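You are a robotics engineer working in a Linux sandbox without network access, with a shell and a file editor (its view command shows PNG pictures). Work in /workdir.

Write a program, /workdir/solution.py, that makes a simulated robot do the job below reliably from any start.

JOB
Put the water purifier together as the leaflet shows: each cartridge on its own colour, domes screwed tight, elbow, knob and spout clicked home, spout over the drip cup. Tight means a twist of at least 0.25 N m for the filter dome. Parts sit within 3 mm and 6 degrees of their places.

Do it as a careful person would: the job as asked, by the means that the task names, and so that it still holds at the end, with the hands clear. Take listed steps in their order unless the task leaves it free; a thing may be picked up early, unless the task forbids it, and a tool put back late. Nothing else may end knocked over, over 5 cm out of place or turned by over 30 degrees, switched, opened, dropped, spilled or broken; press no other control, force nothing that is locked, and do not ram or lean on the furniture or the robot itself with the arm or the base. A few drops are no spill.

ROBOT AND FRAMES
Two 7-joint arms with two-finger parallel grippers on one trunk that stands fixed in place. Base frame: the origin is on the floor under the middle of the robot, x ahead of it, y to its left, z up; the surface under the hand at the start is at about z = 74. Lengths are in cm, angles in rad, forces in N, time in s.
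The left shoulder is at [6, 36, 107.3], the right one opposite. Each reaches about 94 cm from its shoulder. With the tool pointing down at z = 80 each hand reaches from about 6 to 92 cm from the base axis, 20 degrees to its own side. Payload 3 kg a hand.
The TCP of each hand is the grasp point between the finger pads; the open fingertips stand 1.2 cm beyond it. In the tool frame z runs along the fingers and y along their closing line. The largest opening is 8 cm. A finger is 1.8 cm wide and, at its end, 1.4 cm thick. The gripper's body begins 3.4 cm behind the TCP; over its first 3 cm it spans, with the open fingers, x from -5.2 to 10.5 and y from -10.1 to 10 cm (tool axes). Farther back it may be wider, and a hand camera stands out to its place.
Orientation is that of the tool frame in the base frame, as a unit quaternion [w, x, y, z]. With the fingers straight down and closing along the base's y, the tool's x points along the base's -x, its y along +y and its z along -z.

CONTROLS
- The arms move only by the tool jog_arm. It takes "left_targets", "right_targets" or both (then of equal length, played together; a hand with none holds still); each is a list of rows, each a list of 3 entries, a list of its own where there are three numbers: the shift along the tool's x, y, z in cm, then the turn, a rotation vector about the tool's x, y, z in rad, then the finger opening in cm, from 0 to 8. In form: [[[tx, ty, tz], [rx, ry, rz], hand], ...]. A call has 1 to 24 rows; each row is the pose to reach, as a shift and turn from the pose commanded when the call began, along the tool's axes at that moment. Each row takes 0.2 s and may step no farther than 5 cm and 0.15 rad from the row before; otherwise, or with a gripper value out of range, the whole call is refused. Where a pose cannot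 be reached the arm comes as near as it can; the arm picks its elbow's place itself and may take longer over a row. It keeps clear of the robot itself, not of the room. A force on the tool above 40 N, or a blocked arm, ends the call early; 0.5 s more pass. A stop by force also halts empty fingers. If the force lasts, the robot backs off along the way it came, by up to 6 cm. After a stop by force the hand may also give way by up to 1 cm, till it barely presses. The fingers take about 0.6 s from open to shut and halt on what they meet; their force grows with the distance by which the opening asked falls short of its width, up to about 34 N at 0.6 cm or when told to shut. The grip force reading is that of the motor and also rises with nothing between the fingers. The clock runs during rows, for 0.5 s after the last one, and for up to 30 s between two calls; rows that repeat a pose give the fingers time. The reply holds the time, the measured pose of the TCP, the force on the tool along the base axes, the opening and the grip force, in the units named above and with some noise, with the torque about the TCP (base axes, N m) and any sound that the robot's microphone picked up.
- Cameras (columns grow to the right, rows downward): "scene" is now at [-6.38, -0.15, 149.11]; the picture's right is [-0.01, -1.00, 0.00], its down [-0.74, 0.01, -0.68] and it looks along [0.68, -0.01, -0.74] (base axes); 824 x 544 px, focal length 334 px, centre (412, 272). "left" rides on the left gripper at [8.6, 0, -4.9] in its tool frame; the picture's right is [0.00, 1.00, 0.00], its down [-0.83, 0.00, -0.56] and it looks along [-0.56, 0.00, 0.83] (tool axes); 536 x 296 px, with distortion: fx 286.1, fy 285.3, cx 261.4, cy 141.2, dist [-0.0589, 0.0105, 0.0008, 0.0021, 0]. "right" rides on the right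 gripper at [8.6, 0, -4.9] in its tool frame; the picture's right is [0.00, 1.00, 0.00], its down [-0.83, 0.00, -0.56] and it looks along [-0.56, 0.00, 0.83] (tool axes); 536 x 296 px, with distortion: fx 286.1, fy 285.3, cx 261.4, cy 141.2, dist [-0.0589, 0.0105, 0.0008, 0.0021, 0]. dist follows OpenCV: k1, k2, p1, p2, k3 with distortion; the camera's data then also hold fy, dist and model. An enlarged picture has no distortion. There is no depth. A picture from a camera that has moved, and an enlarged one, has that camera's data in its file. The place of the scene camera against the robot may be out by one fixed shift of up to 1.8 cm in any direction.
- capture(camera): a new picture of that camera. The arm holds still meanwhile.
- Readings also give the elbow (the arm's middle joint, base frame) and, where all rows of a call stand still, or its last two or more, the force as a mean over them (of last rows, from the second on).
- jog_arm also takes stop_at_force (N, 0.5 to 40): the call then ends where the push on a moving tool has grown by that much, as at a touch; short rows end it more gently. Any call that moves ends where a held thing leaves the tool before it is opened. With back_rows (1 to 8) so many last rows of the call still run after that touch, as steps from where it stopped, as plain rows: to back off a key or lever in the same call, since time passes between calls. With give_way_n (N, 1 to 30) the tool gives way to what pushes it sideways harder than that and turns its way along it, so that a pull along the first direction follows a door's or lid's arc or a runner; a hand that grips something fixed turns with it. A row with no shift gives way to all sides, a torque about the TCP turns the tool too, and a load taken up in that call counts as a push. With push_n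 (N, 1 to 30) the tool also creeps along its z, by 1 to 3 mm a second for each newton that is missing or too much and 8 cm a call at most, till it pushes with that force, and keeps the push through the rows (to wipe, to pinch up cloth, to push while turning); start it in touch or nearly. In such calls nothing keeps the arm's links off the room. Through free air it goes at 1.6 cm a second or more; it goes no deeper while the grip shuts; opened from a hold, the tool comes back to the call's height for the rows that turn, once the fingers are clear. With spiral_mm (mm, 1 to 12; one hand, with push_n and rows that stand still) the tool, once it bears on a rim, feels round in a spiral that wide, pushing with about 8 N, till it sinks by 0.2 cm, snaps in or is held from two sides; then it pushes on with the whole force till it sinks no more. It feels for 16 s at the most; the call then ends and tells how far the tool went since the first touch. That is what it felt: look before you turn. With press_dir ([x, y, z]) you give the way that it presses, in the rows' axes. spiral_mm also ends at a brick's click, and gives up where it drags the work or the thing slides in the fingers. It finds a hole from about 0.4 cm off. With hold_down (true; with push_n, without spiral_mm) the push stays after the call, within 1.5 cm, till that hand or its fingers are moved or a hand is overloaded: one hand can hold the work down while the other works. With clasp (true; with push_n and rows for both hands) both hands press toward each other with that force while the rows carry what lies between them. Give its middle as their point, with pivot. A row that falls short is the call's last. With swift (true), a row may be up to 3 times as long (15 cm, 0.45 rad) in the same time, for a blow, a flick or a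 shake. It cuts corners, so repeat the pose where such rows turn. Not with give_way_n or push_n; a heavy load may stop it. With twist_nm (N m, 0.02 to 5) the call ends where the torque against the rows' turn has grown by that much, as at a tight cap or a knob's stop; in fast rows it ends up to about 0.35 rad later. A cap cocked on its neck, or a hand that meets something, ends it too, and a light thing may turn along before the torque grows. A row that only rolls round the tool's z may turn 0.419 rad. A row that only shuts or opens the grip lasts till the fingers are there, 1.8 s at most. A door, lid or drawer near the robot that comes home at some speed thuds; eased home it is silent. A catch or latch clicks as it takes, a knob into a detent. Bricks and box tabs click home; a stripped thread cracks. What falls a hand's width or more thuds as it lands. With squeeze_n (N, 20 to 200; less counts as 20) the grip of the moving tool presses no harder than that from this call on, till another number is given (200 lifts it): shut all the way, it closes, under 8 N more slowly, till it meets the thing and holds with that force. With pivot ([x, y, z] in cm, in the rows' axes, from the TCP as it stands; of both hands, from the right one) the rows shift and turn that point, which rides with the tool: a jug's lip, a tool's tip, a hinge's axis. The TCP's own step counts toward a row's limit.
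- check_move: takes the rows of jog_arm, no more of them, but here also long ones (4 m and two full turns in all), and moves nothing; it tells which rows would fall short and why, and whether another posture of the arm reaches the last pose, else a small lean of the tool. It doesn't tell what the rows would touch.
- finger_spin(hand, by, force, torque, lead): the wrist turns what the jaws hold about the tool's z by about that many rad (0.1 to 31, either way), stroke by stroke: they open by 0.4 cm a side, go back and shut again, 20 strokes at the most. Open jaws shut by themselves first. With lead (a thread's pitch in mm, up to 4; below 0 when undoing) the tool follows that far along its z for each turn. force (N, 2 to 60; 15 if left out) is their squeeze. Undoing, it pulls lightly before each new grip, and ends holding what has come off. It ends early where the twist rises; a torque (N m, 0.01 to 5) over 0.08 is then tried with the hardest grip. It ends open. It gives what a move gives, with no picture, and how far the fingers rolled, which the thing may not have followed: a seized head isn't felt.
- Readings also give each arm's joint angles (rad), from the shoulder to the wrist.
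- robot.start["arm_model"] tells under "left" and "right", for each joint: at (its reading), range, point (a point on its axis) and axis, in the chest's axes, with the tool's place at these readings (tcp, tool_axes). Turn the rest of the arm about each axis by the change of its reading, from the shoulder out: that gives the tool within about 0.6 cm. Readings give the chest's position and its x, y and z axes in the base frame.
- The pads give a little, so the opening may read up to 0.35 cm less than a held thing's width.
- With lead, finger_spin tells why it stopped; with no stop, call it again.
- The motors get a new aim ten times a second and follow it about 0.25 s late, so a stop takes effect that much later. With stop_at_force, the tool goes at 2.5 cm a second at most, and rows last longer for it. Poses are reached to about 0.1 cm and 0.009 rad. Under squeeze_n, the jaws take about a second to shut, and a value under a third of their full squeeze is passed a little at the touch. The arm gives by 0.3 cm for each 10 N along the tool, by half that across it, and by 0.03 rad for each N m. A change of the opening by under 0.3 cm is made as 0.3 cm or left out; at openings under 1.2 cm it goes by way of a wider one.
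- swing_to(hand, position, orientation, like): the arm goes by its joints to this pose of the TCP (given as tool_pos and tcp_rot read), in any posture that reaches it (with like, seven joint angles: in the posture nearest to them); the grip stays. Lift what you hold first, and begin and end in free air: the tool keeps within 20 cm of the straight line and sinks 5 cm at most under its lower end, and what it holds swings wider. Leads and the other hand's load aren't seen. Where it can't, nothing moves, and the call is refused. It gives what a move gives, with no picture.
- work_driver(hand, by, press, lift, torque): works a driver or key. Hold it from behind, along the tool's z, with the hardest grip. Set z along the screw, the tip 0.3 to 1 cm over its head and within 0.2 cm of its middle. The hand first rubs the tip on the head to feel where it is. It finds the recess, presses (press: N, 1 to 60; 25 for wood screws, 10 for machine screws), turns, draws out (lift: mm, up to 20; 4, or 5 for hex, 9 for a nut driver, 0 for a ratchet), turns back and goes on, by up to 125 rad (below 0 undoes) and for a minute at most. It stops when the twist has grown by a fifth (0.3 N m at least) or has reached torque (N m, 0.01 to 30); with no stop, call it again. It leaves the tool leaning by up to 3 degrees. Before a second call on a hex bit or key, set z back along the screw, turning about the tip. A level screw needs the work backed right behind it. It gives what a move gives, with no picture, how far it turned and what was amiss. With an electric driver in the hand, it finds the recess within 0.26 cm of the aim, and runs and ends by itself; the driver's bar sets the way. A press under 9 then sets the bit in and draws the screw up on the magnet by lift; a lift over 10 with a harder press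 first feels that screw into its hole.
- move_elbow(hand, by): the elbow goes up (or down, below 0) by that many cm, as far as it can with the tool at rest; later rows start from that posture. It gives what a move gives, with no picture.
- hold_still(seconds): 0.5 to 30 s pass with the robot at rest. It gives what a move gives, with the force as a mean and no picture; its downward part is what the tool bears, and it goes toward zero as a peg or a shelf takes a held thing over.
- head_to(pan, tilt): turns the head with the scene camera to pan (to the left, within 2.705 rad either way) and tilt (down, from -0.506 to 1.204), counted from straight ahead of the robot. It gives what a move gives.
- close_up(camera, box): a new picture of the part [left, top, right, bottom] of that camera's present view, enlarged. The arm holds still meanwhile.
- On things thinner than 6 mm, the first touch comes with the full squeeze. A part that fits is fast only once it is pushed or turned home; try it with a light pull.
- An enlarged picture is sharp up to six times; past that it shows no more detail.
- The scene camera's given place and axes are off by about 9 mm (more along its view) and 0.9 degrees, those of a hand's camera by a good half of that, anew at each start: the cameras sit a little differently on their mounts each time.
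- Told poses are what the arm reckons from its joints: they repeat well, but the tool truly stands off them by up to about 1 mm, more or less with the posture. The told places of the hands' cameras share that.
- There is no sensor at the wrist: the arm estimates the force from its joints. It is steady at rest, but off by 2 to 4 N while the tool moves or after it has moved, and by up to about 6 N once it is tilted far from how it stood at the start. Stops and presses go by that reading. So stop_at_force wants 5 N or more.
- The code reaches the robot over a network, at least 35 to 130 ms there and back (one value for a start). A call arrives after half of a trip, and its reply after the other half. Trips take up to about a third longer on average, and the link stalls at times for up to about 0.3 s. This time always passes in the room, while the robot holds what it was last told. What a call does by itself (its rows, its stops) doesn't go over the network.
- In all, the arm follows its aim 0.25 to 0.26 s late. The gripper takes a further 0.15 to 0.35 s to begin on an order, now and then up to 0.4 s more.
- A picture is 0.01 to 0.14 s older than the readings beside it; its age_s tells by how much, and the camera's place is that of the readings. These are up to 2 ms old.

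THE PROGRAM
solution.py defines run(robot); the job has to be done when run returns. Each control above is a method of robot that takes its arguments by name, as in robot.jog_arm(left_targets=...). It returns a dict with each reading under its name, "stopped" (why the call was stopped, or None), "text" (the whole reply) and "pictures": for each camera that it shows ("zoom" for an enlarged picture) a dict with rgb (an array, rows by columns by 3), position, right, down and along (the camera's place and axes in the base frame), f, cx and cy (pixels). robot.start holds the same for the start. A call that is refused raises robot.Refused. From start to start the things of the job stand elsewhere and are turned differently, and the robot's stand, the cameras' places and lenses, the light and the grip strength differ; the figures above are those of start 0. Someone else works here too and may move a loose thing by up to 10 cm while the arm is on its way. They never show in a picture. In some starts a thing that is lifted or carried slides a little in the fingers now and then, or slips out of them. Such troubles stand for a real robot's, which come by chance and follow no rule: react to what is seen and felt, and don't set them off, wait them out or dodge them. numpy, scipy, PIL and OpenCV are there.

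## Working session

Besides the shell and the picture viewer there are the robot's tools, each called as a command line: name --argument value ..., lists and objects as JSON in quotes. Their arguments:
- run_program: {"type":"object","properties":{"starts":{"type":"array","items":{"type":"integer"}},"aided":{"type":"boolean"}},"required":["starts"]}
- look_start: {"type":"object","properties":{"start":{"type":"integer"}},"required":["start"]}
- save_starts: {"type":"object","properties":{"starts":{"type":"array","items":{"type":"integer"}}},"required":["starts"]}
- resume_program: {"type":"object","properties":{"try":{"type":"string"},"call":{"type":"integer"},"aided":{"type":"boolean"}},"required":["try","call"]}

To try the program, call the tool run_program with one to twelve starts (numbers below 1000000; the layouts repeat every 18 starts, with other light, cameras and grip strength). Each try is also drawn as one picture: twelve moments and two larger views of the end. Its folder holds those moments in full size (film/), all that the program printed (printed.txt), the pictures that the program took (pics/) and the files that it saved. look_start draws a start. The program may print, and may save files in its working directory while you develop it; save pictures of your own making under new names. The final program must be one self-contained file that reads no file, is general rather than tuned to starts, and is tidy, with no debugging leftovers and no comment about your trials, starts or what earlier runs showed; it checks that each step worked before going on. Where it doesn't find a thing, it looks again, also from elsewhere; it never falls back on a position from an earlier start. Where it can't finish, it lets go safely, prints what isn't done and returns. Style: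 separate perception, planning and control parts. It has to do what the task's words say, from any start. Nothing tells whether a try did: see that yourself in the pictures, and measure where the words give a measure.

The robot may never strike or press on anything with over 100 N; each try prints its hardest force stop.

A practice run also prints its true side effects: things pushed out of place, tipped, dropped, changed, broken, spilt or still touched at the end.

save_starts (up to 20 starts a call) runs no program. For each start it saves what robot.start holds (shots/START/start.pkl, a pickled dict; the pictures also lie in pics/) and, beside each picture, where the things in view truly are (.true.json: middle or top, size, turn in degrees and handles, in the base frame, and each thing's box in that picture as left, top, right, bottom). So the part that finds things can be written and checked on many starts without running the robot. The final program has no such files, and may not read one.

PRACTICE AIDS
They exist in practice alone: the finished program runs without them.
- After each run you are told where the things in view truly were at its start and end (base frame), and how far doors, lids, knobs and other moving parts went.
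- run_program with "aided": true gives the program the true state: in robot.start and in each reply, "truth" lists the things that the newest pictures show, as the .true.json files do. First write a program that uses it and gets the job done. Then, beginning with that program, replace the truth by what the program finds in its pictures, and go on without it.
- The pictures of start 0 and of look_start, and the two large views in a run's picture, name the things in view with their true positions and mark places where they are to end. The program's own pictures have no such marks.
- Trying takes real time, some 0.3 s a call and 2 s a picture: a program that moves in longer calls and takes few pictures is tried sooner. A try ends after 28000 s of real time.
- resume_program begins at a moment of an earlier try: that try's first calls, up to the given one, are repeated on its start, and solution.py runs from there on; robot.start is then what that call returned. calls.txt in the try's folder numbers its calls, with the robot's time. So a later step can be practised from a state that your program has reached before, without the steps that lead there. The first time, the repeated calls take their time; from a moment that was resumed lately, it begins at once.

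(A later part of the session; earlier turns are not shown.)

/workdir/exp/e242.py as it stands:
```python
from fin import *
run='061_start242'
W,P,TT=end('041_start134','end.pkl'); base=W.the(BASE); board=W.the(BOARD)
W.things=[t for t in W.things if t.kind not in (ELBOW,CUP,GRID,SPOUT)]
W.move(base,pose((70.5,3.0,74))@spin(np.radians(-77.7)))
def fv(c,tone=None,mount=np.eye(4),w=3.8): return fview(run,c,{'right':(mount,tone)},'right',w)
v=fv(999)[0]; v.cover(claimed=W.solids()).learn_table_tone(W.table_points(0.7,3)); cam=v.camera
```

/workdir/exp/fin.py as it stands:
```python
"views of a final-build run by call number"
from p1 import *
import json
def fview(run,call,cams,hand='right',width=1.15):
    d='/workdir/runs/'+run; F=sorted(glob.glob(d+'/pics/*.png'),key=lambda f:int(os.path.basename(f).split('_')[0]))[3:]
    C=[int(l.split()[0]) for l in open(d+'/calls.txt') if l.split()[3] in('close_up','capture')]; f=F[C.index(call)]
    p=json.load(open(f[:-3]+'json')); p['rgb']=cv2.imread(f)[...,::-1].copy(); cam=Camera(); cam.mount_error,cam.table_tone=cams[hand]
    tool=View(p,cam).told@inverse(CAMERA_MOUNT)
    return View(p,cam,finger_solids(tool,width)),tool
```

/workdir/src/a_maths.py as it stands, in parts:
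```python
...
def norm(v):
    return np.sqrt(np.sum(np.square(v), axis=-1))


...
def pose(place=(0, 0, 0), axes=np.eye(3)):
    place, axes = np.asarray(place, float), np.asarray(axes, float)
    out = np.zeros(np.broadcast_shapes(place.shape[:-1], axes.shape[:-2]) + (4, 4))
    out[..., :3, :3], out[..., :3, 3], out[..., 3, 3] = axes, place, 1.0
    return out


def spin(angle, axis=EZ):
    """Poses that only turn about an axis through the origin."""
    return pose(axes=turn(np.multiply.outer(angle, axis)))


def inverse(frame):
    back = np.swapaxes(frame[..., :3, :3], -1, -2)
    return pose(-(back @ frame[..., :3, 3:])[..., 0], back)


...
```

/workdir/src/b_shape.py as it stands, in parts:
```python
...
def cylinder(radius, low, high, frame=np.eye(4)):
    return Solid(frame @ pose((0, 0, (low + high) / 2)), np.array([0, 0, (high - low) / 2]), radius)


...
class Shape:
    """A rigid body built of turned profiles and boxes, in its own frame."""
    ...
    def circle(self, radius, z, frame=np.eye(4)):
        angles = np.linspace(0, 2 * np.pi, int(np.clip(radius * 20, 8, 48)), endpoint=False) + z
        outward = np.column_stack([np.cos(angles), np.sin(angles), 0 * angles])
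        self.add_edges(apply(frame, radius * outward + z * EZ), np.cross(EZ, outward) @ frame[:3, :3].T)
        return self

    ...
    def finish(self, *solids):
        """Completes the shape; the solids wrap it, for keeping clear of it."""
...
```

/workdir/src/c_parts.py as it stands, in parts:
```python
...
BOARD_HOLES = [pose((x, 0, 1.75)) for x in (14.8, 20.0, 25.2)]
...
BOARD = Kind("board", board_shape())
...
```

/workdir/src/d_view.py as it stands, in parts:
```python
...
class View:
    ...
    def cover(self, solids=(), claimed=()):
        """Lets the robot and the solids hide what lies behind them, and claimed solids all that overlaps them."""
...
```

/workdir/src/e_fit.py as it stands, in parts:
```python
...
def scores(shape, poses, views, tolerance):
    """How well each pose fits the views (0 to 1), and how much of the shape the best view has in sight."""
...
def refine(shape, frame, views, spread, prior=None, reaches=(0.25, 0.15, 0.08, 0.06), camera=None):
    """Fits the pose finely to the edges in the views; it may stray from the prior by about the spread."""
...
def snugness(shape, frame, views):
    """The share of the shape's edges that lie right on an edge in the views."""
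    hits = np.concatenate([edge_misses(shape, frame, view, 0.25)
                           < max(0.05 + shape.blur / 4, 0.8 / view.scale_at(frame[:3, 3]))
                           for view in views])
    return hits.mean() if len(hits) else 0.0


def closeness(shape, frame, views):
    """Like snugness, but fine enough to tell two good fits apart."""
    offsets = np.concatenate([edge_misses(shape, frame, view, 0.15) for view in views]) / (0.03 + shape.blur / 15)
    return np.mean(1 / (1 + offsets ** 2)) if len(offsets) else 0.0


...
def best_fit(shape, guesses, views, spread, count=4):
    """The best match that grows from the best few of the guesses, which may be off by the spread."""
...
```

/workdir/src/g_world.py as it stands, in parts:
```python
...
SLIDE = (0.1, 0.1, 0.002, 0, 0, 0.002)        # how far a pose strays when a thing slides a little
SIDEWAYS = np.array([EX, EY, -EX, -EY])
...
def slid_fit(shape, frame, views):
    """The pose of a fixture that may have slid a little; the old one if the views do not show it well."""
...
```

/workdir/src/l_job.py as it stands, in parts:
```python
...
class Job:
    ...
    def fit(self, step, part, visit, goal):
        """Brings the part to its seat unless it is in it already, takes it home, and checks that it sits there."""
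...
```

```bash
cd /workdir; grep -n "BOARD\|BLOCK" src/*.py | head -50; sed -n 1,312p src/j_sight.py
```

```text
src/c_parts.py:11:BOARD_HOLES = [pose((x, 0, 1.75)) for x in (14.8, 20.0, 25.2)]
src/c_parts.py:12:BLOCK_HOLES = [pose((0, y, 2.17)) for y in (-3.35, 3.35)]
src/c_parts.py:47:    return holed(shape, BOARD_HOLES)
src/c_parts.py:250:BOARD = Kind("board", board_shape())
src/c_parts.py:251:BLOCK = Kind("block", holed(Shape().box((-4, -5.5, 0), (4, 5.5, 2.17), "wood"), BLOCK_HOLES))
src/g_world.py:110:        return [(thing, thing.pose @ hole) for kind, holes in ((BOARD, BOARD_HOLES), (BLOCK, BLOCK_HOLES))
src/g_world.py:153:        boxes = [solid for thing in world.all_of(BASE, BOARD, BLOCK) for solid in thing.solids]
src/j_sight.py:134:        for kind in (BOARD, BLOCK):
src/j_sight.py:208:        for kind in (BASE, BOARD, BLOCK):
src/z_dev.py:41:    kinds = {k.name: k for k in KIT + [BASE, BOARD, BLOCK, LEAFLET]}; folder = glob.glob('/workdir/runs/%s*' % run)[0]
src/z_dev.py:69:    d = pickle.load(open(folder + '/v/%03d.pkl' % n, 'rb'))['world']; kinds = {k.name: k for k in KIT + [BASE, BOARD, BLOCK, LEAFLET]}
# ======================================================================================
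# Perception: choosing where to look, and keeping the world up to date
# ======================================================================================

BASE_MARKS = np.array([frame[:3, 3] for frame in (*NECKS, ELBOW_SOCKET, SPOUT_SOCKET, KNOB_STEM, CUP_RIM)])
WORK_AREA = np.array([(x, y, z) for x in (-58, 45) for y in (-36, 32) for z in (0, 8)])      # round the base
ON_THE_TABLE = np.array([1, 1, 0.01, 3e-4, 3e-4, 0.1])       # how the base's pose may be off, for each cm of shift


class Sight:
    """Finds things with all three cameras."""

    def __init__(self, rig, world, planner):
        self.rig, self.world, self.planner = rig, world, planner

    # ---- Views ----

    def go_and_look(self, points, distance, hands=HANDS, earlier=(), then=None, thing=None, apart=0.6):
        """Takes a hand to where it sees the points well; returns that hand."""
        choices = []
        for hand in sorted(hands, key=lambda hand: hand != self.rig.busy_hand):
            if not choices or choices[0][0] > 2.5:
                marks = points[spread_over(9, len(points))]
                cost, posture = self.planner.viewpoint(hand, marks, distance, earlier, then, thing, apart)
                choices.append((cost + 1.5 * (hand != self.rig.busy_hand), hand, posture))
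        _, hand, posture = min(choices, key=lambda choice: choice[0])
        if posture is None:
            raise Setback("no place to look from")
        self.rig.travel(self.planner, hand, posture)
        return hand

    def focus(self, views, thing):
        """Lets everything but the thing hide what lies behind it in the views."""
        held = [solid for hand, load in self.rig.loads.items() if load
                for solid in carried(self.rig.tool(hand) @ load.frame, load.thing.kind.shape.solids)]
        return [view.cover(self.world.obstacles(thing, *self.planner.held_things()), held) for view in views]

    def close_views(self, thing, visit=None):
        """Views of a part from two sides, taken on the way to a visit if one is planned."""
        hands, then, views = [visit.hand] if visit else HANDS, visit and visit.posture, []
        for _ in range(2):
            try:
                hands = [self.go_and_look(thing.hull, 14 + 1.5 * thing.kind.shape.size, hands, views, then, thing)]
            except Setback:
                if not views:
                    raise
                break
            views += self.focus([self.rig.hand_view(hands[0], thing.hull, 2.5)], thing)
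        return views

    # ---- The base and the cameras ----

    def find_fixtures(self):
        """Finds the base, the leaflet and the table in a wide view."""
        world, view = self.world, self.rig.scene_view()
        if view.table_tone is None:
            view.learn_table_tone(flat_grid((40, -35), (85, 35), 1, TABLE_Z).reshape(-1, 3))
        world.things = [thing for thing in world.things if thing.kind is not LEAFLET]
        base = world.the(BASE) or find_fixture(world, BASE, view)
        find_fixture(world, LEAFLET, view)
        find_table(world, view)
        if not base:
            raise Setback("the purifier's base is not in sight")

    def measure_base(self, hand, doubt, calibrating=False):
        """Measures the base from several sides. While calibrating, that also tells how the hand's camera sits."""
        world, camera = self.world, self.rig.cameras[hand] if calibrating else None
        base, views, close_ups, seen = world.the(BASE), [], [], []
        spread = ON_THE_TABLE * (3.0 if doubt else 0.04)
        for distance in (30, 22, 22, 24, 26, 28):
            self.go_and_look(apply(base.pose, BASE_MARKS), distance, [hand], views, apart=1.0)
            view = self.rig.hand_view(hand)
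            if view.table_tone is None:
                view.cover(claimed=world.solids()).learn_table_tone(world.table_points(0.7, 3))
            views += self.focus([view], base)
            match = best_fit(BASE.shape, self.guesses_round(base, max(doubt, 0.5)), [view],
                             (0.3, 0.3, 0.3, 0.008, 0.008, 0.015), 3)
            log_match("calibrate", BASE, match, [view])  # DEV
            marks = apply(match.pose, BASE_MARKS)
            marks = marks[view.shows(marks)]
            if match.score < LIKELY or not len(marks):
                continue
            marks = marks[np.argsort(view.project(marks)[0][:, 0])]
            for mark in marks[np.unique([0, len(marks) // 2, len(marks) - 1])]:
                close_ups += self.focus([self.rig.hand_view(hand, mark[None], 4.5)], base)
                near = refine(BASE.shape, match.pose, close_ups[-1:], (0.1, 0.1, 0.1, 0.002, 0.002, 0.004),
                              reaches=(0.12, 0.08))
                seen.append(sightings(BASE.shape, near, close_ups[-1], 0.06))
            prior, doubt = pose((*base.pose[:2, 3], TABLE_Z), turn(turn_vector(base.pose[:3, :3])[2] * EZ)), 1.0
            world.move(base, adjust(BASE.shape, base.pose, seen, prior, spread, 1.0, camera))
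            if len(close_ups) >= (11 if calibrating else 5):
                world.move(base, refine(BASE.shape, base.pose, close_ups, spread, prior, (0.12, 0.08, 0.06), camera))
                log_match("calibrated", BASE, judged(BASE.shape, base.pose, close_ups), close_ups)  # DEV
                if camera: say("mount", offset_of(camera.mount_error, np.eye(4), np.zeros(3)).round(3), "rms", [round(float(np.median(np.abs(misses(base.pose, s)))), 3) for s in seen])  # DEV
                world.doubt = 0.0
                return
        raise Setback(f"the {hand} camera does not show the base well")

    def hands_by_nearness(self, thing):
        return sorted(HANDS, key=lambda hand: norm(self.rig.arms[hand].shoulder - thing.centre))

    def guesses_round(self, thing, reach):
        """The thing's pose, shifted and turned on its support by up to about that much."""
        shifts = flat_grid((-reach, -reach), (reach, reach), 0.4).reshape(-1, 3)
        turns = np.outer(np.linspace(-1, 1, 2 * int(reach) + 1) * 0.025 * int(reach), EZ)
        return nudged(thing.pose, np.array([(*shift, *twist) for shift in shifts for twist in turns]), thing.centre)

    def calibrate_scene(self, view):
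        """Puts the scene camera right by the base, whose pose is known."""
        base = self.world.the(BASE)
        match = best_fit(BASE.shape, self.guesses_round(base, 6.0), [view], (0.4, 0.4, 0.5, 0.01, 0.01, 0.02), 2)
        seen = sightings(BASE.shape, match.pose, view, 0.1)
        adjust(BASE.shape, base.pose, [seen], base.pose, np.zeros(6), 3, view.camera)
        refine(BASE.shape, base.pose, [view], np.zeros(6), camera=view.camera)
        log_match("scene", BASE, judged(BASE.shape, base.pose, [view]), [view])  # DEV

    def survey(self):
        """The first look round: fixtures, cameras and parts."""
        world = self.world
        world.things, world.doubt = [], FIRST_DOUBT
        with suppress(Setback):
            self.find_fixtures()
        self.rig.park(self.planner)
        world.things = []
        self.find_fixtures()
        mosaic = self.rig.mosaic(apply(world.the(BASE).pose, WORK_AREA))
        wide = self.rig.scene_view()
        for hand in self.hands_by_nearness(world.the(BASE)):
            self.measure_base(hand, 1.5 * world.doubt, calibrating=True)
        self.calibrate_scene(mosaic)
        world.things = [world.the(BASE)]
        find_fixture(world, LEAFLET, wide)
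        find_table(world, wide)
        for kind in (BOARD, BLOCK):
            find_fixture(world, kind, mosaic)
        self.read_paint(mosaic)
        find_parts(world, mosaic)
        fit_wall(world, mosaic)
        self.complete(mosaic)
        world.clutter = clutter_in(world, wide)

    def read_paint(self, view):
        """Reads which colour is painted round each neck."""
        base, tones = self.world.the(BASE), []
        circle = apply(spin(np.linspace(0, 2 * np.pi, 60)), np.array([np.mean(PAINT_RADII), 0, DECK - NECKS[0][2, 3]]))
        for neck in NECKS:
            values, seen = view.cover(base.solids).tones_at(apply(base.pose @ neck, circle))
            tones.append(np.median(values[seen] if seen.any() else values, 0))
        brightness, warmth, _ = np.transpose(tones)
        orange = int(warmth.argmax())
        black, white = sorted(set(range(3)) - {orange}, key=lambda index: brightness[index])
        self.world.paint = {black: "black", white: "white", orange: "orange"}

    # ---- Parts ----

    def verify(self):
        """Checks the doubtful parts from close by; tells whether all of them were there."""
        count = len(self.world.parts)
        for part in self.world.parts:
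            if part.score < SURE and not self.inspect(part):
                self.world.discard(part)
        return len(self.world.parts) == count

    def search(self, view, fallen, anyhow=False):
        """Enters and checks the missing parts that the view shows; tells whether the kit is whole then."""
        for _ in range(3):
            find_parts(self.world, view, fallen, anyhow)
            if self.verify():
                break
        return not self.world.missing()

    def complete(self, view, fallen=False):
        """Enters the missing parts that the view shows, and looks from above for the rest."""
        world, base = self.world, self.world.the(BASE)
        spots = world.table_points(3.0, 1.0)
        spots = spots[(np.abs(apply(inverse(base.pose), spots) - WORK_AREA.mean(0)) < np.ptp(WORK_AREA, axis=0)).all(1)
                      & (norm(spots - base.centre) < 62)]
        unseen = np.where(view.cover(world.obstacles()).shows(spots + EZ / 2), 0.1, 1.0)
        unseen *= np.where(np.min([distances(solid, spots + 0.2 * EZ) for solid in world.solids()], 0) > 0, 1, 0.1)
        unseen *= ramp(norm(spots - base.centre), 75, 35)
        near, views = norm(spots[:, None] - spots) < 13, [view]
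        for _ in range(14):
            if self.search(views[-1], fallen):
                return
            patch = near[(near @ unseen).argmax()]
            with suppress(Setback):
                views.append(self.rig.hand_view(self.go_and_look(spots[patch], 32), spots[patch], 4))
                unseen[views[-1].cover(world.obstacles()).shows(spots + EZ / 2)] *= 0.05
            unseen[patch] *= 0.2
        for view in reversed(views):
            if self.search(view, fallen, anyhow=True):
                return

    def search_seat(self, step):
        """Enters the step's missing part if it stands in its seat, where it cannot be made out from afar."""
        place = self.world.the(BASE).pose @ step.place
        views = self.close_views(Thing(step.kind, place))
        match = seated_fit(step.kind.shape, place, views)
        log_match("in seat", step.kind, match, views, place)  # DEV
        if borne_out(step.kind, match, views, -0.3):
            self.world.things.append(Thing(step.kind, match.pose))

    def review(self, step):
        """Checks from afar where everything is, and finds again what has moved during the step, if there is one."""
        world = self.world
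        self.rig.park(self.planner)
        mosaic = self.rig.mosaic(apply(world.the(BASE).pose, WORK_AREA))
        for kind in (BASE, BOARD, BLOCK):
            fixture = world.the(kind)
            if fixture is None or fixture.score < SURE or self.contradicts(mosaic, fixture):
                find_fixture(world, kind, mosaic)
                if kind is BASE:
                    self.measure_base(self.hands_by_nearness(fixture)[0], 1.0)
                    fixture.score = 1.0
        for part in world.parts:
            if self.contradicts(mosaic, part, 0.25 if part.home else 0.4):
                part.score = 0.0
            if part.home and part.score < SURE:
                self.check_seat(part)
        world.mirages = []
        if step and not self.search(mosaic, fallen=True) and step.kind in world.missing():
            self.search_seat(step)
        self.complete(mosaic, fallen=True)

    def inspect(self, thing, visit=None):
        """Measures a part's pose in two close views; tells whether it was there."""
        views = self.close_views(thing, visit)
        match = local_fit(self.world, thing, views)
        log_match("inspect", thing.kind, match, views)  # DEV
        if not borne_out(thing.kind, match, views):
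            return False
        thing.pose, thing.score = match.pose, 1.0
        self.world.clutter = [box for box in self.world.clutter if distances(box, thing.centre) > 1.0]
        return True

    def refresh(self, thing, visit):
        """Measures a part on the way to a visit, and any other that seems to have moved."""
        thing.score = 0.0
        self.inspect(thing, visit)
        self.watch(self.rig.busy_hand)
        for part in self.world.parts:
            if part.score < SURE and (part is thing or not self.inspect(part)):
                raise Setback(f"the {part.kind.name} is not where it was")

    def watch(self, hand):
        """Takes a wide look, and comes to doubt the loose parts that it should show and does not."""
        view, held = self.rig.hand_view(hand), self.planner.held_things()
        for part in self.world.parts:
            if not part.home and part not in held and norm(part.centre - view.eye) < 50:
                match = judged(part.kind.shape, part.pose, self.focus([view], part), 0.25)
                if match.share > 0.6 and match.score < .25: say('watch', DEVLOG['n'], part.kind.name, '%.2f' % match.score)  # DEV
                if match.share > 0.6 and match.score < 0.4 * LIKELY:
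                    part.score = 0.0

    # ---- Checks ----

    def match_in(self, views, thing, spread=0.15):
        """How a thing's pose fits the views, once it has been put right a little."""
        shape, sway = thing.kind.shape, spread / thing.kind.shape.size
        match = judged(shape, refine(shape, thing.pose, self.focus(views, thing), np.repeat([spread, sway], 3)), views)
        log_match("glance", thing.kind, match, views, thing.pose)  # DEV
        return match

    def contradicts(self, view, thing, tolerance=0.4):
        """Whether the view shows the thing's place, and the thing is not there."""
        shape, match = thing.kind.shape, self.match_in([view], thing)
        absent = match.score < 0.7 * LIKELY and snugness(shape, match.pose, [view]) < 0.5
        return match.share > 0.3 and (absent or norm(apply(match.pose, shape.centre) - thing.centre) > tolerance)

    def confirm(self, hand, thing):
        """Makes sure that a thing is still where it was measured."""
        if self.contradicts(self.rig.hand_view(hand, thing.hull), thing):
            thing.score = 0.0
            raise Setback(f"the {thing.kind.name} has moved")

    def check_seat(self, part):
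        """Measures a fitted part against the base from two sides; if it is off its place, it counts as loose again."""
        base, shape, views = self.world.the(BASE), part.kind.shape, self.close_views(part)
        self.measure_seat(self.rig.busy_hand, base, np.array([*part.centre[:2], TABLE_Z + DECK]))
        match = seated_fit(shape, part.pose, self.focus(views, part))
        offset = misplacement(shape, match.pose, part.pose)
        log_match("check", part.kind, match, views, part.pose)  # DEV
        astray = norm(offset[:3]) > 0.3 or norm(offset[3:]) > np.radians(6)
        if match.share > 0.4 and (astray or snugness(shape, match.pose, views) < 0.4):
            part.home, part.pose, part.score = None, match.pose, 0.0
        else:
            part.score = 1.0

    def measure_load(self, hand):
        """Measures how the part sits in the fingers; tells whether that is sure, as it may not be after a slide."""
        load, tool = self.rig.loads[hand], self.rig.tool(hand)
        shape = load.thing.kind.shape
        view = self.rig.hand_view(hand, apply(tool @ load.frame, shape.hull))
        view.told = inverse(tool) @ view.told
        match = held_fit(shape, load.frame, view)
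        log_match("in hand", load.thing.kind, match, [view], load.frame)  # DEV
        snug, slide = snugness(shape, match.pose, [view]), misplacement(shape, match.pose, inverse(load.grip.frame))
        if snug > 0.4:
            self.rig.loads[hand] = load._replace(frame=match.pose)
        return snug > 0.7 or norm(slide[:3]) < 0.35

    def measure_seat(self, hand, seat, around):
        """Measures a seat round a point, as the hand sees it past its load; a fitted part, by way of the base."""
        view = self.rig.hand_view(hand, around + flat_grid((-3, -3), (3, 3), 3).reshape(-1, 3), 3)
        fixture = self.world.the(BASE) if seat.home else seat
        frame = slid_fit(fixture.kind.shape, fixture.pose, self.focus([view], fixture))
        log_match("seat", fixture.kind, judged(fixture.kind.shape, frame, [view]), [view], fixture.pose)  # DEV
        self.world.move(fixture, frame)
        if seat.home:
            before = seat.pose  # DEV
            seat.pose = play_fit(seat.kind.shape, frame @ seat.home.place, self.focus([view], seat))
            log_match("seat", seat.kind, judged(seat.kind.shape, seat.pose, [view]), [view], before)  # DEV
```

```bash
cd /workdir; sed -n 985,1075p runs/061_start242/calls.txt | cut -c1-170
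```

```text
985 1584.3 s jog_arm
986 1584.4 s close_up
987 1585.3 s close_up
988 1589.1 s jog_arm
989 1589.3 s close_up
990 1592.7 s jog_arm
991 1592.8 s close_up
992 1595.1 s jog_arm
993 1597.0 s jog_arm
994 1598.3 s jog_arm
995 1600.5 s jog_arm
996 1600.6 s close_up
997 1600.9 s close_up
998 1604.5 s jog_arm
999 1604.7 s close_up
1000 1607.9 s jog_arm
1001 1608.1 s close_up
1002 1608.3 s close_up
1003 1609.2 s jog_arm
1004 1610.0 s jog_arm
1005 1612.3 s jog_arm
1006 1613.4 s jog_arm
1007 1613.5 s close_up
1008 1613.8 s close_up
1009 1614.7 s jog_arm
1010 1616.9 s jog_arm
1011 1634.3 s jog_arm
1012 1635.3 s jog_arm
1013 1635.4 s close_up
1014 1635.7 s close_up
1015 1636.5 s jog_arm
1016 1638.9 s jog_arm
1017 1656.1 s jog_arm
1018 1657.1 s jog_arm
1019 1657.3 s close_up
1020 1657.5 s close_up
1021 1658.4 s jog_arm
1022 1659.4 s jog_arm
1023 1660.7 s jog_arm
1024 1662.6 s jog_arm
1025 1663.7 s jog_arm
1026 1665.1 s jog_arm
1027 1666.0 s jog_arm
1028 1666.8 s jog_arm
1029 1667.6 s jog_arm
1030 1669.2 s swing_to
1031 1670.8 s swing_to
1032 1672.3 s swing_to
1033 1674.5 s swing_to
1034 1674.6 s capture
1035 1674.8 s close_up
1036 1674.9 s close_up
1037 1675.1 s close_up
1038 1675.2 s close_up
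1039 1675.3 s close_up
1040 1675.5 s close_up
1041 1693.0 s jog_arm
1042 1693.8 s jog_arm
1043 1695.5 s swing_to
1044 1696.6 s swing_to
1045 1696.7 s close_up
1046 1700.1 s jog_arm
1047 1700.2 s close_up
1048 1701.0 s close_up
1049 1709.8 s jog_arm
1050 1709.9 s close_up
1051 1713.2 s jog_arm
1052 1713.3 s close_up
1053 1715.6 s jog_arm
1054 1717.5 s jog_arm
1055 1718.8 s jog_arm
1056 1721.0 s jog_arm
1057 1721.1 s close_up
1058 1721.4 s close_up
1059 1725.2 s jog_arm
1060 1728.5 s jog_arm
1061 1728.6 s close_up
1062 1730.0 s jog_arm
1063 1731.8 s jog_arm
1064 1733.1 s jog_arm
1065 1734.3 s jog_arm
1066 1736.5 s jog_arm
1067 1738.4 s jog_arm
1068 1738.5 s close_up
1069 1741.9 s jog_arm
1070 1742.0 s close_up
1071 1742.7 s close_up
1072 1744.6 s jog_arm
1073 1744.8 s close_up
1074 1748.0 s jog_arm
1075 1748.2 s close_up
```

```bash
cd /workdir; sed -n 30,50p src/c_parts.py; cat > exp/e242b.py <<'EOF'
from e242 import *
views=[fv(c,cam.table_tone,w=1.2)[0] for c in (1002,1008,1014,1020)]
print(board.pose.round(2))
for v in views: v.cover([], [])
best=[]
for h in range(3):
  for yaw in np.radians(np.arange(0,360,6)):
    f=pose((55.38,-8.9,74))@spin(yaw)@inverse(pose((BOARD_HOLES[h][0,3],0,0)))
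    best.append((scores(BOARD.shape,f[None],views[:1],0.3)[0][0],h,yaw,f))
best.sort(key=lambda b:-b[0])
for b in best[:4]:
    m=best_fit(BOARD.shape,b[3][None],views[:1],(0.3,0.3,0.02,0,0,0.05)); print(b[:3],m.score,snugness(BOARD.shape,m.pose,views[:1]),(m.pose@BOARD_HOLES[b[1]])[:3,3])
import pickle; pickle.dump(best_fit(BOARD.shape,best[0][3][None],views[:1],(0.3,0.3,0.02,0,0,0.05)).pose,open('/tmp/b242.pkl','wb'))
EOF
cd exp; time python3 e242b.py
```

```text
        solids.append(cylinder(1.2, -1.4, 0, socket))
    shape.lathe([(1.3, -0.4), (1.3, 0), (0.4, 0), (0.4, 0.9), (0.25, 1.1), (0, 1.1)], None, KNOB_STEM, soft=(2, 3))
    shape.lathe([(3.2, 0), (3.2, 0.5), (3.0, 0.5), (2.8, 0)], None, CUP_RIM, soft=(0, 3))
    return shape.finish(*solids, cylinder(1.3, -0.4, 0, KNOB_STEM), cylinder(0.4, 0, 1.1, KNOB_STEM),
                        cylinder(3.2, 0, 0.5, CUP_RIM))


def holed(shape, holes):
    for hole in holes:
        shape.circle(0.65, 0, hole)
    return shape.finish()


def board_shape():
    shape = Shape().box((-11.2, -4, 0), (33.8, 4, 0.6), "wood").box((12.3, -2.5, 0), (27.6, 2.5, 1.75), "wood")
    for y in (-1.1, 1.1):
        shape.box((-10.7, y - 0.35, 0), (10.7, y + 0.35, 1.5))
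    return holed(shape, BOARD_HOLES)


def ring_shape():
[[ 0.24  0.97  0.   52.69]
 [-0.97  0.24 -0.    5.15]
 [-0.   -0.    1.   74.01]
 [ 0.    0.    0.    1.  ]]
(np.float64(0.1966309422361853), 0, np.float64(4.9218284906240095)) 0.23974084519269115 0.7666666666666667 [55.389 -8.931 75.743]
(np.float64(0.19248031996233744), 1, np.float64(4.9218284906240095)) 0.1901327883483349 0.6571428571428571 [55.355 -8.805 75.749]
(np.float64(0.18004441856418174), 0, np.float64(1.7802358370342162)) 0.20269352820656325 0.43137254901960786 [55.276 -8.503 75.756]
(np.float64(0.17610378280801947), 2, np.float64(1.7802358370342162)) 0.19827089046784557 0.7777777777777778 [55.373 -8.85  75.743]
real	0m0.744s
user	0m0.871s
sys	0m0.060s
```

```bash
cd /workdir; cat > exp/e242c.py <<'EOF'
from e242 import *
import pickle
views=[fv(c,cam.table_tone,w=1.2)[0] for c in (1002,1008,1014,1020)]
true=pickle.load(open('/tmp/b242.pkl','rb'))
def new_fit(shape, frame, views, reaches=(0.35,)):
    fits = [refine(shape, frame, views, SLIDE)]
    if snugness(shape, fits[0], views) < 0.7:
        fits += [refine(shape, frame @ pose(reach*way), views, SLIDE) for reach in reaches for way in SIDEWAYS]
    best = max(fits, key=lambda fit: snugness(shape, fit, views) + 0.08 * (fit is fits[0]))
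    return best if snugness(shape, best, views) > 0.6 else frame
for v in views:
    v.cover([],[])
    for off in [(0,0),(0.3,0),(0.5,0),(0.85,0.1),(-0.85,0),(1.2,0),(-1.2,0.1),(0,0.5),(0,0.85),(0.6,0.6)]:
        f=true@pose((*off,0))
        r=refine(BOARD.shape,f,[v],SLIDE)
        a=slid_fit(BOARD.shape,f,[v]); b=new_fit(BOARD.shape,f,[v],(0.35,0.7,1.05))
        e=lambda g:norm((g@BOARD_HOLES[0]-true@BOARD_HOLES[0])[:2,3])
        print(off,'snug0 %.2f close0 %.2f'%(snugness(BOARD.shape,r,[v]),closeness(BOARD.shape,r,[v])),'old %.2f new %.2f snug %.2f'%(e(a),e(b),snugness(BOARD.shape,b,[v])))
    print()
EOF
cd exp; time python3 e242c.py
```

```text
(0, 0) snug0 0.76 close0 0.65 old 0.00 new 0.00 snug 0.76
(0.3, 0) snug0 0.62 close0 0.54 old 0.01 new 0.02 snug 0.74
(0.5, 0) snug0 0.60 close0 0.51 old 0.05 new 0.04 snug 0.69
(0.85, 0.1) snug0 0.57 close0 0.52 old 0.86 new 0.04 snug 0.73
(-0.85, 0) snug0 0.61 close0 0.57 old 0.80 new 0.06 snug 0.73
(1.2, 0) snug0 0.58 close0 0.49 old 1.20 new 0.04 snug 0.69
(-1.2, 0.1) snug0 0.63 close0 0.55 old 1.20 new 0.06 snug 0.74
(0, 0.5) snug0 0.29 close0 0.42 old 0.03 new 0.00 snug 0.78
(0, 0.85) snug0 0.19 close0 0.16 old 0.85 new 0.00 snug 0.78
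(0.6, 0.6) snug0 0.19 close0 0.14 old 0.53 new 0.57 snug 0.61

(0, 0) snug0 0.74 close0 0.63 old 0.01 new 0.01 snug 0.74
(0.3, 0) snug0 0.61 close0 0.54 old 0.03 new 0.03 snug 0.74
(0.5, 0) snug0 0.64 close0 0.56 old 0.51 new 0.51 snug 0.64
(0.85, 0.1) snug0 0.57 close0 0.49 old 0.86 new 0.04 snug 0.72
(-0.85, 0) snug0 0.67 close0 0.58 old 0.80 new 0.80 snug 0.67
(1.2, 0) snug0 0.56 close0 0.51 old 1.20 new 0.04 snug 0.71
(-1.2, 0.1) snug0 0.63 close0 0.55 old 1.18 new 0.07 snug 0.71
(0, 0.5) snug0 0.20 close0 0.16 old 0.04 new 0.02 snug 0.77
(0, 0.85) snug0 0.17 close0 0.15 old 0.85 new 0.02 snug 0.77
(0.6, 0.6) snug0 0.22 close0 0.16 old 0.51 new 0.58 snug 0.63

(0, 0) snug0 0.71 close0 0.64 old 0.01 new 0.01 snug 0.71
(0.3, 0) snug0 0.61 close0 0.53 old 0.02 new 0.03 snug 0.73
(0.5, 0) snug0 0.61 close0 0.53 old 0.49 new 0.49 snug 0.61
(0.85, 0.1) snug0 0.58 close0 0.48 old 0.86 new 0.10 snug 0.66
(-0.85, 0) snug0 0.67 close0 0.59 old 0.84 new 0.84 snug 0.67
(1.2, 0) snug0 0.50 close0 0.45 old 1.20 new 0.07 snug 0.62
(-1.2, 0.1) snug0 0.63 close0 0.53 old 1.21 new 0.06 snug 0.73
(0, 0.5) snug0 0.26 close0 0.20 old 0.04 new 0.01 snug 0.73
(0, 0.85) snug0 0.30 close0 0.27 old 0.85 new 0.01 snug 0.73
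(0.6, 0.6) snug0 0.22 close0 0.18 old 0.85 new 0.60 snug 0.61

(0, 0) snug0 0.77 close0 0.65 old 0.04 new 0.04 snug 0.77
(0.3, 0) snug0 0.59 close0 0.55 old 0.05 new 0.05 snug 0.77
(0.5, 0) snug0 0.64 close0 0.57 old 0.50 new 0.15 snug 0.75
(0.85, 0.1) snug0 0.65 close0 0.55 old 0.87 new 0.15 snug 0.76
(-0.85, 0) snug0 0.71 close0 0.58 old 0.80 new 0.80 snug 0.71
(1.2, 0) snug0 0.57 close0 0.50 old 0.88 new 0.03 snug 0.70
(-1.2, 0.1) snug0 0.60 close0 0.55 old 0.82 new 0.09 snug 0.81
(0, 0.5) snug0 0.34 close0 0.53 old 0.06 new 0.04 snug 0.78
(0, 0.85) snug0 0.28 close0 0.25 old 0.85 new 0.04 snug 0.78
(0.6, 0.6) snug0 0.21 close0 0.15 old 0.50 new 0.57 snug 0.67

real	0m6.401s
user	0m6.432s
sys	0m0.069s
```

```bash
cd /workdir; sed -n 1,216p src/b_shape.py | grep -n "def \|class " ; sed -n '/def circle/,/def lathe/p' src/b_shape.py; sed -n '/def finish/,$p' src/b_shape.py
```

```text
12:def cylinder(radius, low, high, frame=np.eye(4)):
16:def cuboid(low, high, frame=np.eye(4)):
21:def ball(centre, radius):
25:def carried(frame, solids):
29:def distances(solid, points):
39:def hull_points(solid, spacing=2.5):
50:def spread_over(count, total):
54:def evenly_seen(rows, eye, count):
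67:class Shape:
70:    def __init__(self, fold=1, blur=0.0):
80:    def add_edges(self, points, tangents, sharp=True):
83:    def add_skin(self, points, colour):
87:    def circle(self, radius, z, frame=np.eye(4)):
93:    def lathe(self, profile, colour=None, frame=np.eye(4), soft=(), opaque=True):
108:    def box(self, low, high, colour=None, sharp=True):
122:    def finish(self, *solids):
132:    def outline(self, eye):
154:    def hides(self, points, eye, glass_too=False):
185:    def template(self, aspect):
206:    def as_seen(self, poses, eye):
    def circle(self, radius, z, frame=np.eye(4)):
        angles = np.linspace(0, 2 * np.pi, int(np.clip(radius * 20, 8, 48)), endpoint=False) + z
        outward = np.column_stack([np.cos(angles), np.sin(angles), 0 * angles])
        self.add_edges(apply(frame, radius * outward + z * EZ), np.cross(EZ, outward) @ frame[:3, :3].T)
        return self

    def lathe(self, profile, colour=None, frame=np.eye(4), soft=(), opaque=True):
    def finish(self, *solids):
        """Completes the shape; the solids wrap it, for keeping clear of it."""
        self.solids += solids
        self.hull = np.vstack([hull_points(solid) for solid in self.solids])
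        self.centre = (self.hull.min(0) + self.hull.max(0)) / 2
        self.size = norm(self.hull - self.centre).max()
        volumes = [np.prod(solid.half + (solid.radius, solid.radius, 0)) for solid in self.solids]
        self.balance = np.average([solid.frame[:3, 3] for solid in self.solids], 0, volumes)
        return self

    def outline(self, eye):
        """The edges that show from the eye, with the limbs of the round parts."""
        edges = [self.edges]
        for cone in self.cones:
            origin, axis, (r0, z0, r1, z1) = cone[:3], cone[3:6], cone[6:10]
            if abs(z1 - z0) < 0.35:
                continue
            height = (eye - origin) @ axis
            radial = eye - origin - height * axis
            cosine = (r0 + (r1 - r0) * (height - z0) / (z1 - z0)) / max(norm(radial), 1e-6)
            if abs(cosine) > 0.95:
                continue
            count = int(np.clip(abs(z1 - z0) * norm(radial) / norm(eye - origin) / 0.2, 1, 20))
            shares = (np.arange(count)[:, None] + 0.5) / count
            for side in (-1, 1):
                out = cosine * unit(radial) + side * np.sqrt(1 - cosine ** 2) * np.cross(axis, unit(radial))
                start, end = origin + r0 * out + z0 * axis, origin + r1 * out + z1 * axis
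                edges.append(np.column_stack([start + shares * (end - start),
                                              np.tile([*unit(end - start), 1], (count, 1))]))
        edges = np.vstack(edges)
        return edges[~self.hides(edges[:, :3], eye)]

    def hides(self, points, eye, glass_too=False):
        """Which of the points the shape hides from the eye."""
        length, slack = norm(eye - points), 0.1
        rays = (eye - points) / length[:, None]
        hidden = np.zeros(len(points), bool)
        cones = self.cones[(self.cones[:, 10] > 0) | glass_too]
        with np.errstate(divide="ignore", invalid="ignore"):
            if len(cones):
                axis, (r0, z0, r1, z1) = cones[:, 3:6], cones[:, 6:10].T
                offset = points[:, None] - cones[:, :3]
                z, dz = np.einsum("psk,sk->ps", offset, axis), rays @ axis.T
                a, b = 1 - dz ** 2, np.einsum("psk,pk->ps", offset, rays) - z * dz
                c = np.einsum("psk,psk->ps", offset, offset) - z ** 2
                flat = np.abs(z1 - z0) < 1e-6
                t = (z0 - z) / dz
                reach = np.sqrt(np.maximum(a * t ** 2 + 2 * b * t + c, 0))
                hit = flat & (t > slack) & (t < length[:, None]) & ((reach - r0) * (reach - r1) < 0)
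                slope = (r1 - r0) / np.where(flat, 1, z1 - z0)
                radius = r0 + slope * (z - z0)
                a, b, c = a - (slope * dz) ** 2, b - radius * slope * dz, c - radius ** 2
                root = np.sqrt(b * b - a * c)
                for t in ((-b - root) / a, (-b + root) / a):
                    level = z + t * dz
                    hit |= ~flat & (t > slack) & (t < length[:, None]) & ((level - z0) * (level - z1) < 0)
                hidden |= hit.any(1)
            for low, high in self.boxes:
                first, second = (low - points) / rays, (high - points) / rays
                enter, leave = np.minimum(first, second).max(1), np.maximum(first, second).min(1)
                hidden |= (enter < leave) & (leave > slack) & (enter < length)
        return hidden

    def template(self, aspect):
        """Points on the edges, on the skin and just outside the shape, as seen from an aspect."""
        if aspect not in self.templates:
            rise, bearing, far = aspect // 1000 - 10, aspect // 10 % 100 - 20, aspect % 10
            rise = np.clip(rise * 0.2, -1.56, 1.56)
            bearing = bearing * 0.2 / max(np.cos(rise), 0.1)
            way = np.array([np.cos(rise) * np.cos(bearing), np.cos(rise) * np.sin(bearing), np.sin(rise)])
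            eye = self.centre + way * max(np.exp(0.6 * far), 1.5 * self.size)
            edges = self.outline(eye)
            skin = self.skin[~self.hides(self.skin[:, :3], eye)]
            across = unit(np.cross(edges[:, 3:6], eye - edges[:, :3])) * (0.3 + 0.03 * self.size)
            halo = np.vstack([edges[:, :3] + across, edges[:, :3] - across])
            halo = halo[~self.hides(2 * halo - eye, eye, glass_too=True)]
            edges, skin, halo = (evenly_seen(rows, eye, count)
                                 for rows, count in ((edges, EDGE_COUNT), (skin, SKIN_COUNT), (halo, HALO_COUNT)))
            nearest = norm(halo[:, None] - skin[:, :3]).argmin(1)
            self.templates[aspect] = Template(np.vstack([edges[:, :3], skin[:, :3], halo]).T.astype(np.float32),
                                              edges[:, 3:6].T.astype(np.float32),
                                              np.r_[skin[:, 3], skin[nearest, 3]].astype(int))
        return self.templates[aspect]

    def as_seen(self, poses, eye):
        """For each pose a template, and the pose that carries the template's points."""
        eyes = apply(inverse(poses), eye) - self.centre
        bearing, rise = np.arctan2(eyes[:, 1], eyes[:, 0]), np.round(np.arcsin(unit(eyes)[:, 2]) / 0.2)
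        repeats = np.round(bearing * self.fold / (2 * np.pi)) * 2 * np.pi / self.fold
        poses = poses @ spin(repeats)
        bearing = np.round((bearing - repeats) * np.maximum(np.cos(rise * 0.2), 0.1) / 0.2)
        far = np.clip(np.round(np.log(norm(eyes)) / 0.6), 4, 8)
        aspects, which = np.unique(((rise + 10) * 1000 + (bearing + 20) * 10 + far).astype(int), return_inverse=True)
        stacks = zip(*(self.template(int(aspect)) for aspect in aspects))
        return Template(*(np.stack(stack)[which] for stack in stacks)), poses
```

```bash
cd /workdir; cat > exp/e242c.py <<'EOF'
from e242 import *
import pickle
views=[fv(c,cam.table_tone,w=1.2)[0] for c in (1002,1008,1014,1020)]
true=pickle.load(open('/tmp/b242.pkl','rb'))
HOLE = Shape().circle(0.65, 0).finish(cylinder(0.65, -1, 0))
def holder_fit(shape, frame, hole, views):
    fits = [slid_fit(shape, frame, views)]
    fits += [refine(shape, frame @ pose(reach*way), views, SLIDE) for reach in (0.4,0.8,1.2) for way in SIDEWAYS]
    return max(fits, key=lambda fit: snugness(shape, fit, views) + 0.5*snugness(HOLE,fit@hole,views) + 0.2 * (fit is fits[0]))
for v in views:
    v.cover([],[])
    for off in [(0,0),(0.3,0),(0.5,0),(0.85,0.1),(-0.85,0),(1.2,0),(-1.2,0.1),(0,0.5),(0,0.85),(0.6,0.6)]:
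        f=true@pose((*off,0))
        a=slid_fit(BOARD.shape,f,[v]); b=holder_fit(BOARD.shape,f,BOARD_HOLES[0],[v])
        e=lambda g:norm((g@BOARD_HOLES[0]-true@BOARD_HOLES[0])[:2,3])
        print(off,'old %.2f hole %.2f | new %.2f hole %.2f'%(e(a),snugness(HOLE,a@BOARD_HOLES[0],[v]),e(b),snugness(HOLE,b@BOARD_HOLES[0],[v])))
    print()
EOF
cd exp; time python3 e242c.py; cd ..; grep -l "seat.*\(board\|block\)" runs/*/printed.txt | head -30; sed -n 1,72p src/z_dev.py
```

```text
(0, 0) old 0.00 hole 0.00 | new 0.00 hole 0.00
(0.3, 0) old 0.01 hole 0.00 | new 0.01 hole 0.00
(0.5, 0) old 0.05 hole 0.00 | new 0.05 hole 0.00
(0.85, 0.1) old 0.86 hole 0.00 | new 1.66 hole 0.56
(-0.85, 0) old 0.80 hole 0.00 | new 0.80 hole 0.00
(1.2, 0) old 1.20 hole 0.14 | new 1.20 hole 0.14
(-1.2, 0.1) old 1.20 hole 0.00 | new 1.20 hole 0.00
(0, 0.5) old 0.03 hole 0.00 | new 0.03 hole 0.00
(0, 0.85) old 0.85 hole 0.00 | new 0.00 hole 0.00
(0.6, 0.6) old 0.53 hole 0.00 | new 0.53 hole 0.00

(0, 0) old 0.01 hole 0.00 | new 0.01 hole 0.00
(0.3, 0) old 0.03 hole 0.00 | new 0.03 hole 0.00
(0.5, 0) old 0.51 hole 0.00 | new 0.51 hole 0.00
(0.85, 0.1) old 0.86 hole 0.00 | new 1.24 hole 0.50
(-0.85, 0) old 0.80 hole 0.00 | new 0.80 hole 0.00
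(1.2, 0) old 1.20 hole 0.67 | new 1.20 hole 0.67
(-1.2, 0.1) old 1.18 hole 0.00 | new 1.18 hole 0.00
(0, 0.5) old 0.04 hole 0.00 | new 0.04 hole 0.00
(0, 0.85) old 0.85 hole 0.00 | new 0.01 hole 0.00
(0.6, 0.6) old 0.51 hole 0.00 | new 0.51 hole 0.00

(0, 0) old 0.01 hole 0.00 | new 0.01 hole 0.00
(0.3, 0) old 0.02 hole 0.00 | new 0.02 hole 0.00
(0.5, 0) old 0.49 hole 0.00 | new 0.49 hole 0.00
(0.85, 0.1) old 0.86 hole 0.00 | new 0.01 hole 0.00
(-0.85, 0) old 0.84 hole 0.00 | new 0.84 hole 0.00
(1.2, 0) old 1.20 hole 0.00 | new 2.41 hole 0.50
(-1.2, 0.1) old 1.21 hole 0.00 | new 1.21 hole 0.00
(0, 0.5) old 0.04 hole 0.00 | new 0.04 hole 0.00
(0, 0.85) old 0.85 hole 0.00 | new 0.01 hole 0.00
(0.6, 0.6) old 0.85 hole 0.00 | new 0.56 hole 0.00

(0, 0) old 0.04 hole 0.00 | new 0.04 hole 0.00
(0.3, 0) old 0.05 hole 0.00 | new 0.05 hole 0.00
(0.5, 0) old 0.50 hole 0.00 | new 0.50 hole 0.00
(0.85, 0.1) old 0.87 hole 0.00 | new 1.61 hole 0.67
(-0.85, 0) old 0.80 hole 0.00 | new 0.80 hole 0.00
(1.2, 0) old 0.88 hole 0.00 | new 1.60 hole 0.67
(-1.2, 0.1) old 0.82 hole 0.00 | new 0.82 hole 0.00
(0, 0.5) old 0.06 hole 0.00 | new 0.06 hole 0.00
(0, 0.85) old 0.85 hole 0.00 | new 0.04 hole 0.00
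(0.6, 0.6) old 0.50 hole 0.00 | new 0.50 hole 0.00

# development logging (not part of the final program)
import pickle, time, os, json
DEVLOG = dict(t0=time.time(), pics=[], matches=[], truth=[], calls=0, quiet=False, file=None, n=0)
def say(*a):
    if DEVLOG['file'] is None: DEVLOG['file'] = open('log.txt' if os.path.basename(os.path.dirname(os.getcwd())) == 'runs' else '/tmp/devlog.txt', 'w')
    print('%4.0f' % (time.time() - DEVLOG['t0']), *a, file=DEVLOG['file'], flush=True)
def in_run(): return os.path.basename(os.path.dirname(os.getcwd())) == 'runs'
def log_call(name, a, r):
    h = a.get('hand') or ('left' if 'left_targets' in a else 'right')
    extra = ' '.join(l for l in r['text'].split('head pan, tilt')[-1].split('\n')[1:] if 'picture' not in l)[:260]
    opts = {k: v for k, v in a.items() if 'targets' not in k and k not in ('hand', 'position', 'orientation', 'like')}
    say('   ', name[:5], h[0], len(a.get(h + '_targets', [])) or '', opts or '', r[h + '_tool_pos'], 'F', r[h + '_ft_force'], 'w', r[h + '_width'], 'M', r[h + '_moment'][2], extra)
    if r.get('truth'): DEVLOG['truth'] = r['truth']
def log_picture(p, cam, rig):
    if not in_run(): return
    DEVLOG['n'] += 1; os.makedirs('v', exist_ok=True)
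    d = {k: v for k, v in p.items() if k != 'rgb'}
    d.update(jpg=cv2.imencode('.jpg', np.asarray(p['rgb']), [cv2.IMWRITE_JPEG_QUALITY, 96])[1], cam=cam, tool={h: rig.tool(h) for h in HANDS}, q={h: rig.posture(h) for h in HANDS}, width={h: rig.width(h) for h in HANDS},
             mount=rig.cameras[cam].mount_error, tone=rig.cameras[cam].table_tone, world=dump_world(DEVLOG['world']) if 'world' in DEVLOG else None)
    pickle.dump(d, open('v/%03d.pkl' % DEVLOG['n'], 'wb'))
def dump_world(W):
    return dict(things=[(t.kind.name, t.pose) for t in W.things], homes=[t.home and [s is t.home for s in DEVLOG['job'].tactics.steps].index(True) for t in W.things], table=W.table, bounds=W.table_bounds, walls=[tuple(s) for s in W.walls], clutter=[tuple(s) for s in W.clutter])
def log_match(tag, kind, m, views, ref=None):
    c = apply(m.pose, kind.shape.centre); tilt = np.degrees(np.arccos(np.clip(m.pose[2, 2], -1, 1)))
    e = sum(evidence(kind.shape, m.pose[None], v, .1) for v in views); e = ''.join(str(min(9, int(10 * x))) for x in e[0, 0] / (e[1, 0] + 1e-9))
    s = '' if ref is None else 'moved %s' % np.round(offset_of(m.pose, ref, kind.shape.centre) * [1, 1, 1, 57, 57, 57], 2).tolist()
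    say('%s #%d %s %.2f sh%.2f sn%.2f e%s %s tilt %.0f' % (tag, DEVLOG['n'], kind.name, m.score, m.share, snugness(kind.shape, m.pose, views), e, np.round(c, 2).tolist(), tilt), s)
    if not in_run() or (tag == 'find' and m.score < .28): return
    for i, v in enumerate(views[-2:]):
        uv = v.project(apply(m.pose, kind.shape.hull))[0]; c = (np.clip(uv.min(0), 0, [v.width, v.height]) + np.clip(uv.max(0), 0, [v.width, v.height])) / 2
        r = max(20, .65 * np.max(np.clip(uv.max(0), 0, [v.width, v.height]) - np.clip(uv.min(0), 0, [v.width, v.height]))); k = 150 / r
        im = cv2.warpAffine(v.rgb, np.array([[k, 0, 150 - k * c[0]], [0, k, 150 - k * c[1]]]), (300, 300))
        ed = kind.shape.outline(apply(inverse(m.pose), v.eye)); P = apply(m.pose, ed[:, :3]); uv, d = v.project(P)
        for u, ok in zip(uv, v.shows(P)):
            if np.abs(u).max() < 9000: cv2.circle(im, tuple(np.round(((u - c) * k + 150) * 4).astype(int)), 3, (0, 255, 0) if ok else (255, 0, 255), -1, cv2.LINE_AA, 2)
        cv2.putText(im, '%s %d %.2f' % (tag, DEVLOG['n'] - len(views[-2:]) + 1 + i, m.score), (3, 292), 0, .55, (255, 255, 0), 1)
        DEVLOG['calls'] += 1; os.makedirs('m', exist_ok=True); cv2.imwrite('m/%04d_%s_%03d_%s.jpg' % (DEVLOG['calls'], tag.replace(' ', ''), DEVLOG['n'], kind.name.split()[-1]), im[..., ::-1])
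def restore(rig, world, run):
    "skips the survey: world and camera calibration from an earlier run of the same start"
    import glob
    kinds = {k.name: k for k in KIT + [BASE, BOARD, BLOCK, LEAFLET]}; folder = glob.glob('/workdir/runs/%s*' % run)[0]
    d = pickle.load(open(folder + '/world.pkl', 'rb')); world.doubt = 0
    world.things = [Thing(kinds[k], T) for k, T in d['things']]; world.table = d['table']; world.table_bounds = d['bounds']
    world.walls = [Solid(*s) for s in d['walls']]; world.clutter = [Solid(*s) for s in d['clutter']]; world.paint = {0: 'white', 1: 'black', 2: 'orange'}
    for t, h in zip(world.things, d['homes']): t.home = h
    if 'cams' in d:
        for c, (m, t) in d['cams'].items(): rig.cameras[c].mount_error, rig.cameras[c].table_tone = m, t
        return
    for f in sorted(glob.glob(folder + '/v/*.pkl')):
        p = pickle.load(open(f, 'rb')); rig.cameras[p['cam']].mount_error, rig.cameras[p['cam']].table_tone = p['mount'], p['tone']
def snapshot(job, name):
    d = dump_world(job.world); d['cams'] = {c: (k.mount_error, k.table_tone) for c, k in job.rig.cameras.items()}
    pickle.dump(d, open(name, 'wb'))
def log_plan(step, cost, thing, visit, berth, goal, skill):
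    say('PLAN', step.kind.name, '|', thing.kind.name, '%.1f' % cost, visit.hand, 'grip', ([g is visit.grip for g in thing.kind.grips] + [True]).index(True), 'lean %.0f' % np.degrees(np.arccos(np.clip(-visit.tool[2, 2], -1, 1))),
        skill, 'goal' if berth is goal else (berth.rest[:3, 3].round(1).tolist(), berth.seat and berth.seat.kind.name), 'clock', DEVLOG['job'].rig.readings['clock'])
def log_setback(e):
    import traceback; say('SETBACK', e if isinstance(e, Setback) else traceback.format_exc())
def log_end(job):
    snapshot(job, 'end.pkl')
    import resource; r = resource.getrusage(resource.RUSAGE_SELF); print('%.0f s, cpu %.0f, %d MB' % (time.time() - DEVLOG['t0'], r.ru_utime, r.ru_maxrss / 1024), 'pics', DEVLOG['n'])
def revive(robot, run, n):
    "a Job with the world as it was at picture n of a run (for resume_program)"
    import glob
    folder = glob.glob('/workdir/runs/%s*' % run)[0]; S = pickle.load(open('/workdir/shots/0/start.pkl', 'rb'))
    for k in ('arm_model', 'pictures'):
        if not robot.start.get(k) or k == 'pictures': robot.start[k] = S[k]
    job = Job(robot); restore(job.rig, job.world, run); job.tactics = Tactics(job.world, job.planner)
    d = pickle.load(open(folder + '/v/%03d.pkl' % n, 'rb'))['world']; kinds = {k.name: k for k in KIT + [BASE, BOARD, BLOCK, LEAFLET]}
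    job.world.things = [Thing(kinds[k], T) for k, T in d['things']]
    for t, h in zip(job.world.things, d['homes']): t.home = None if h is None else job.tactics.steps[h]
    return job
real	0m6.935s
user	0m7.042s
sys	0m0.080s
```

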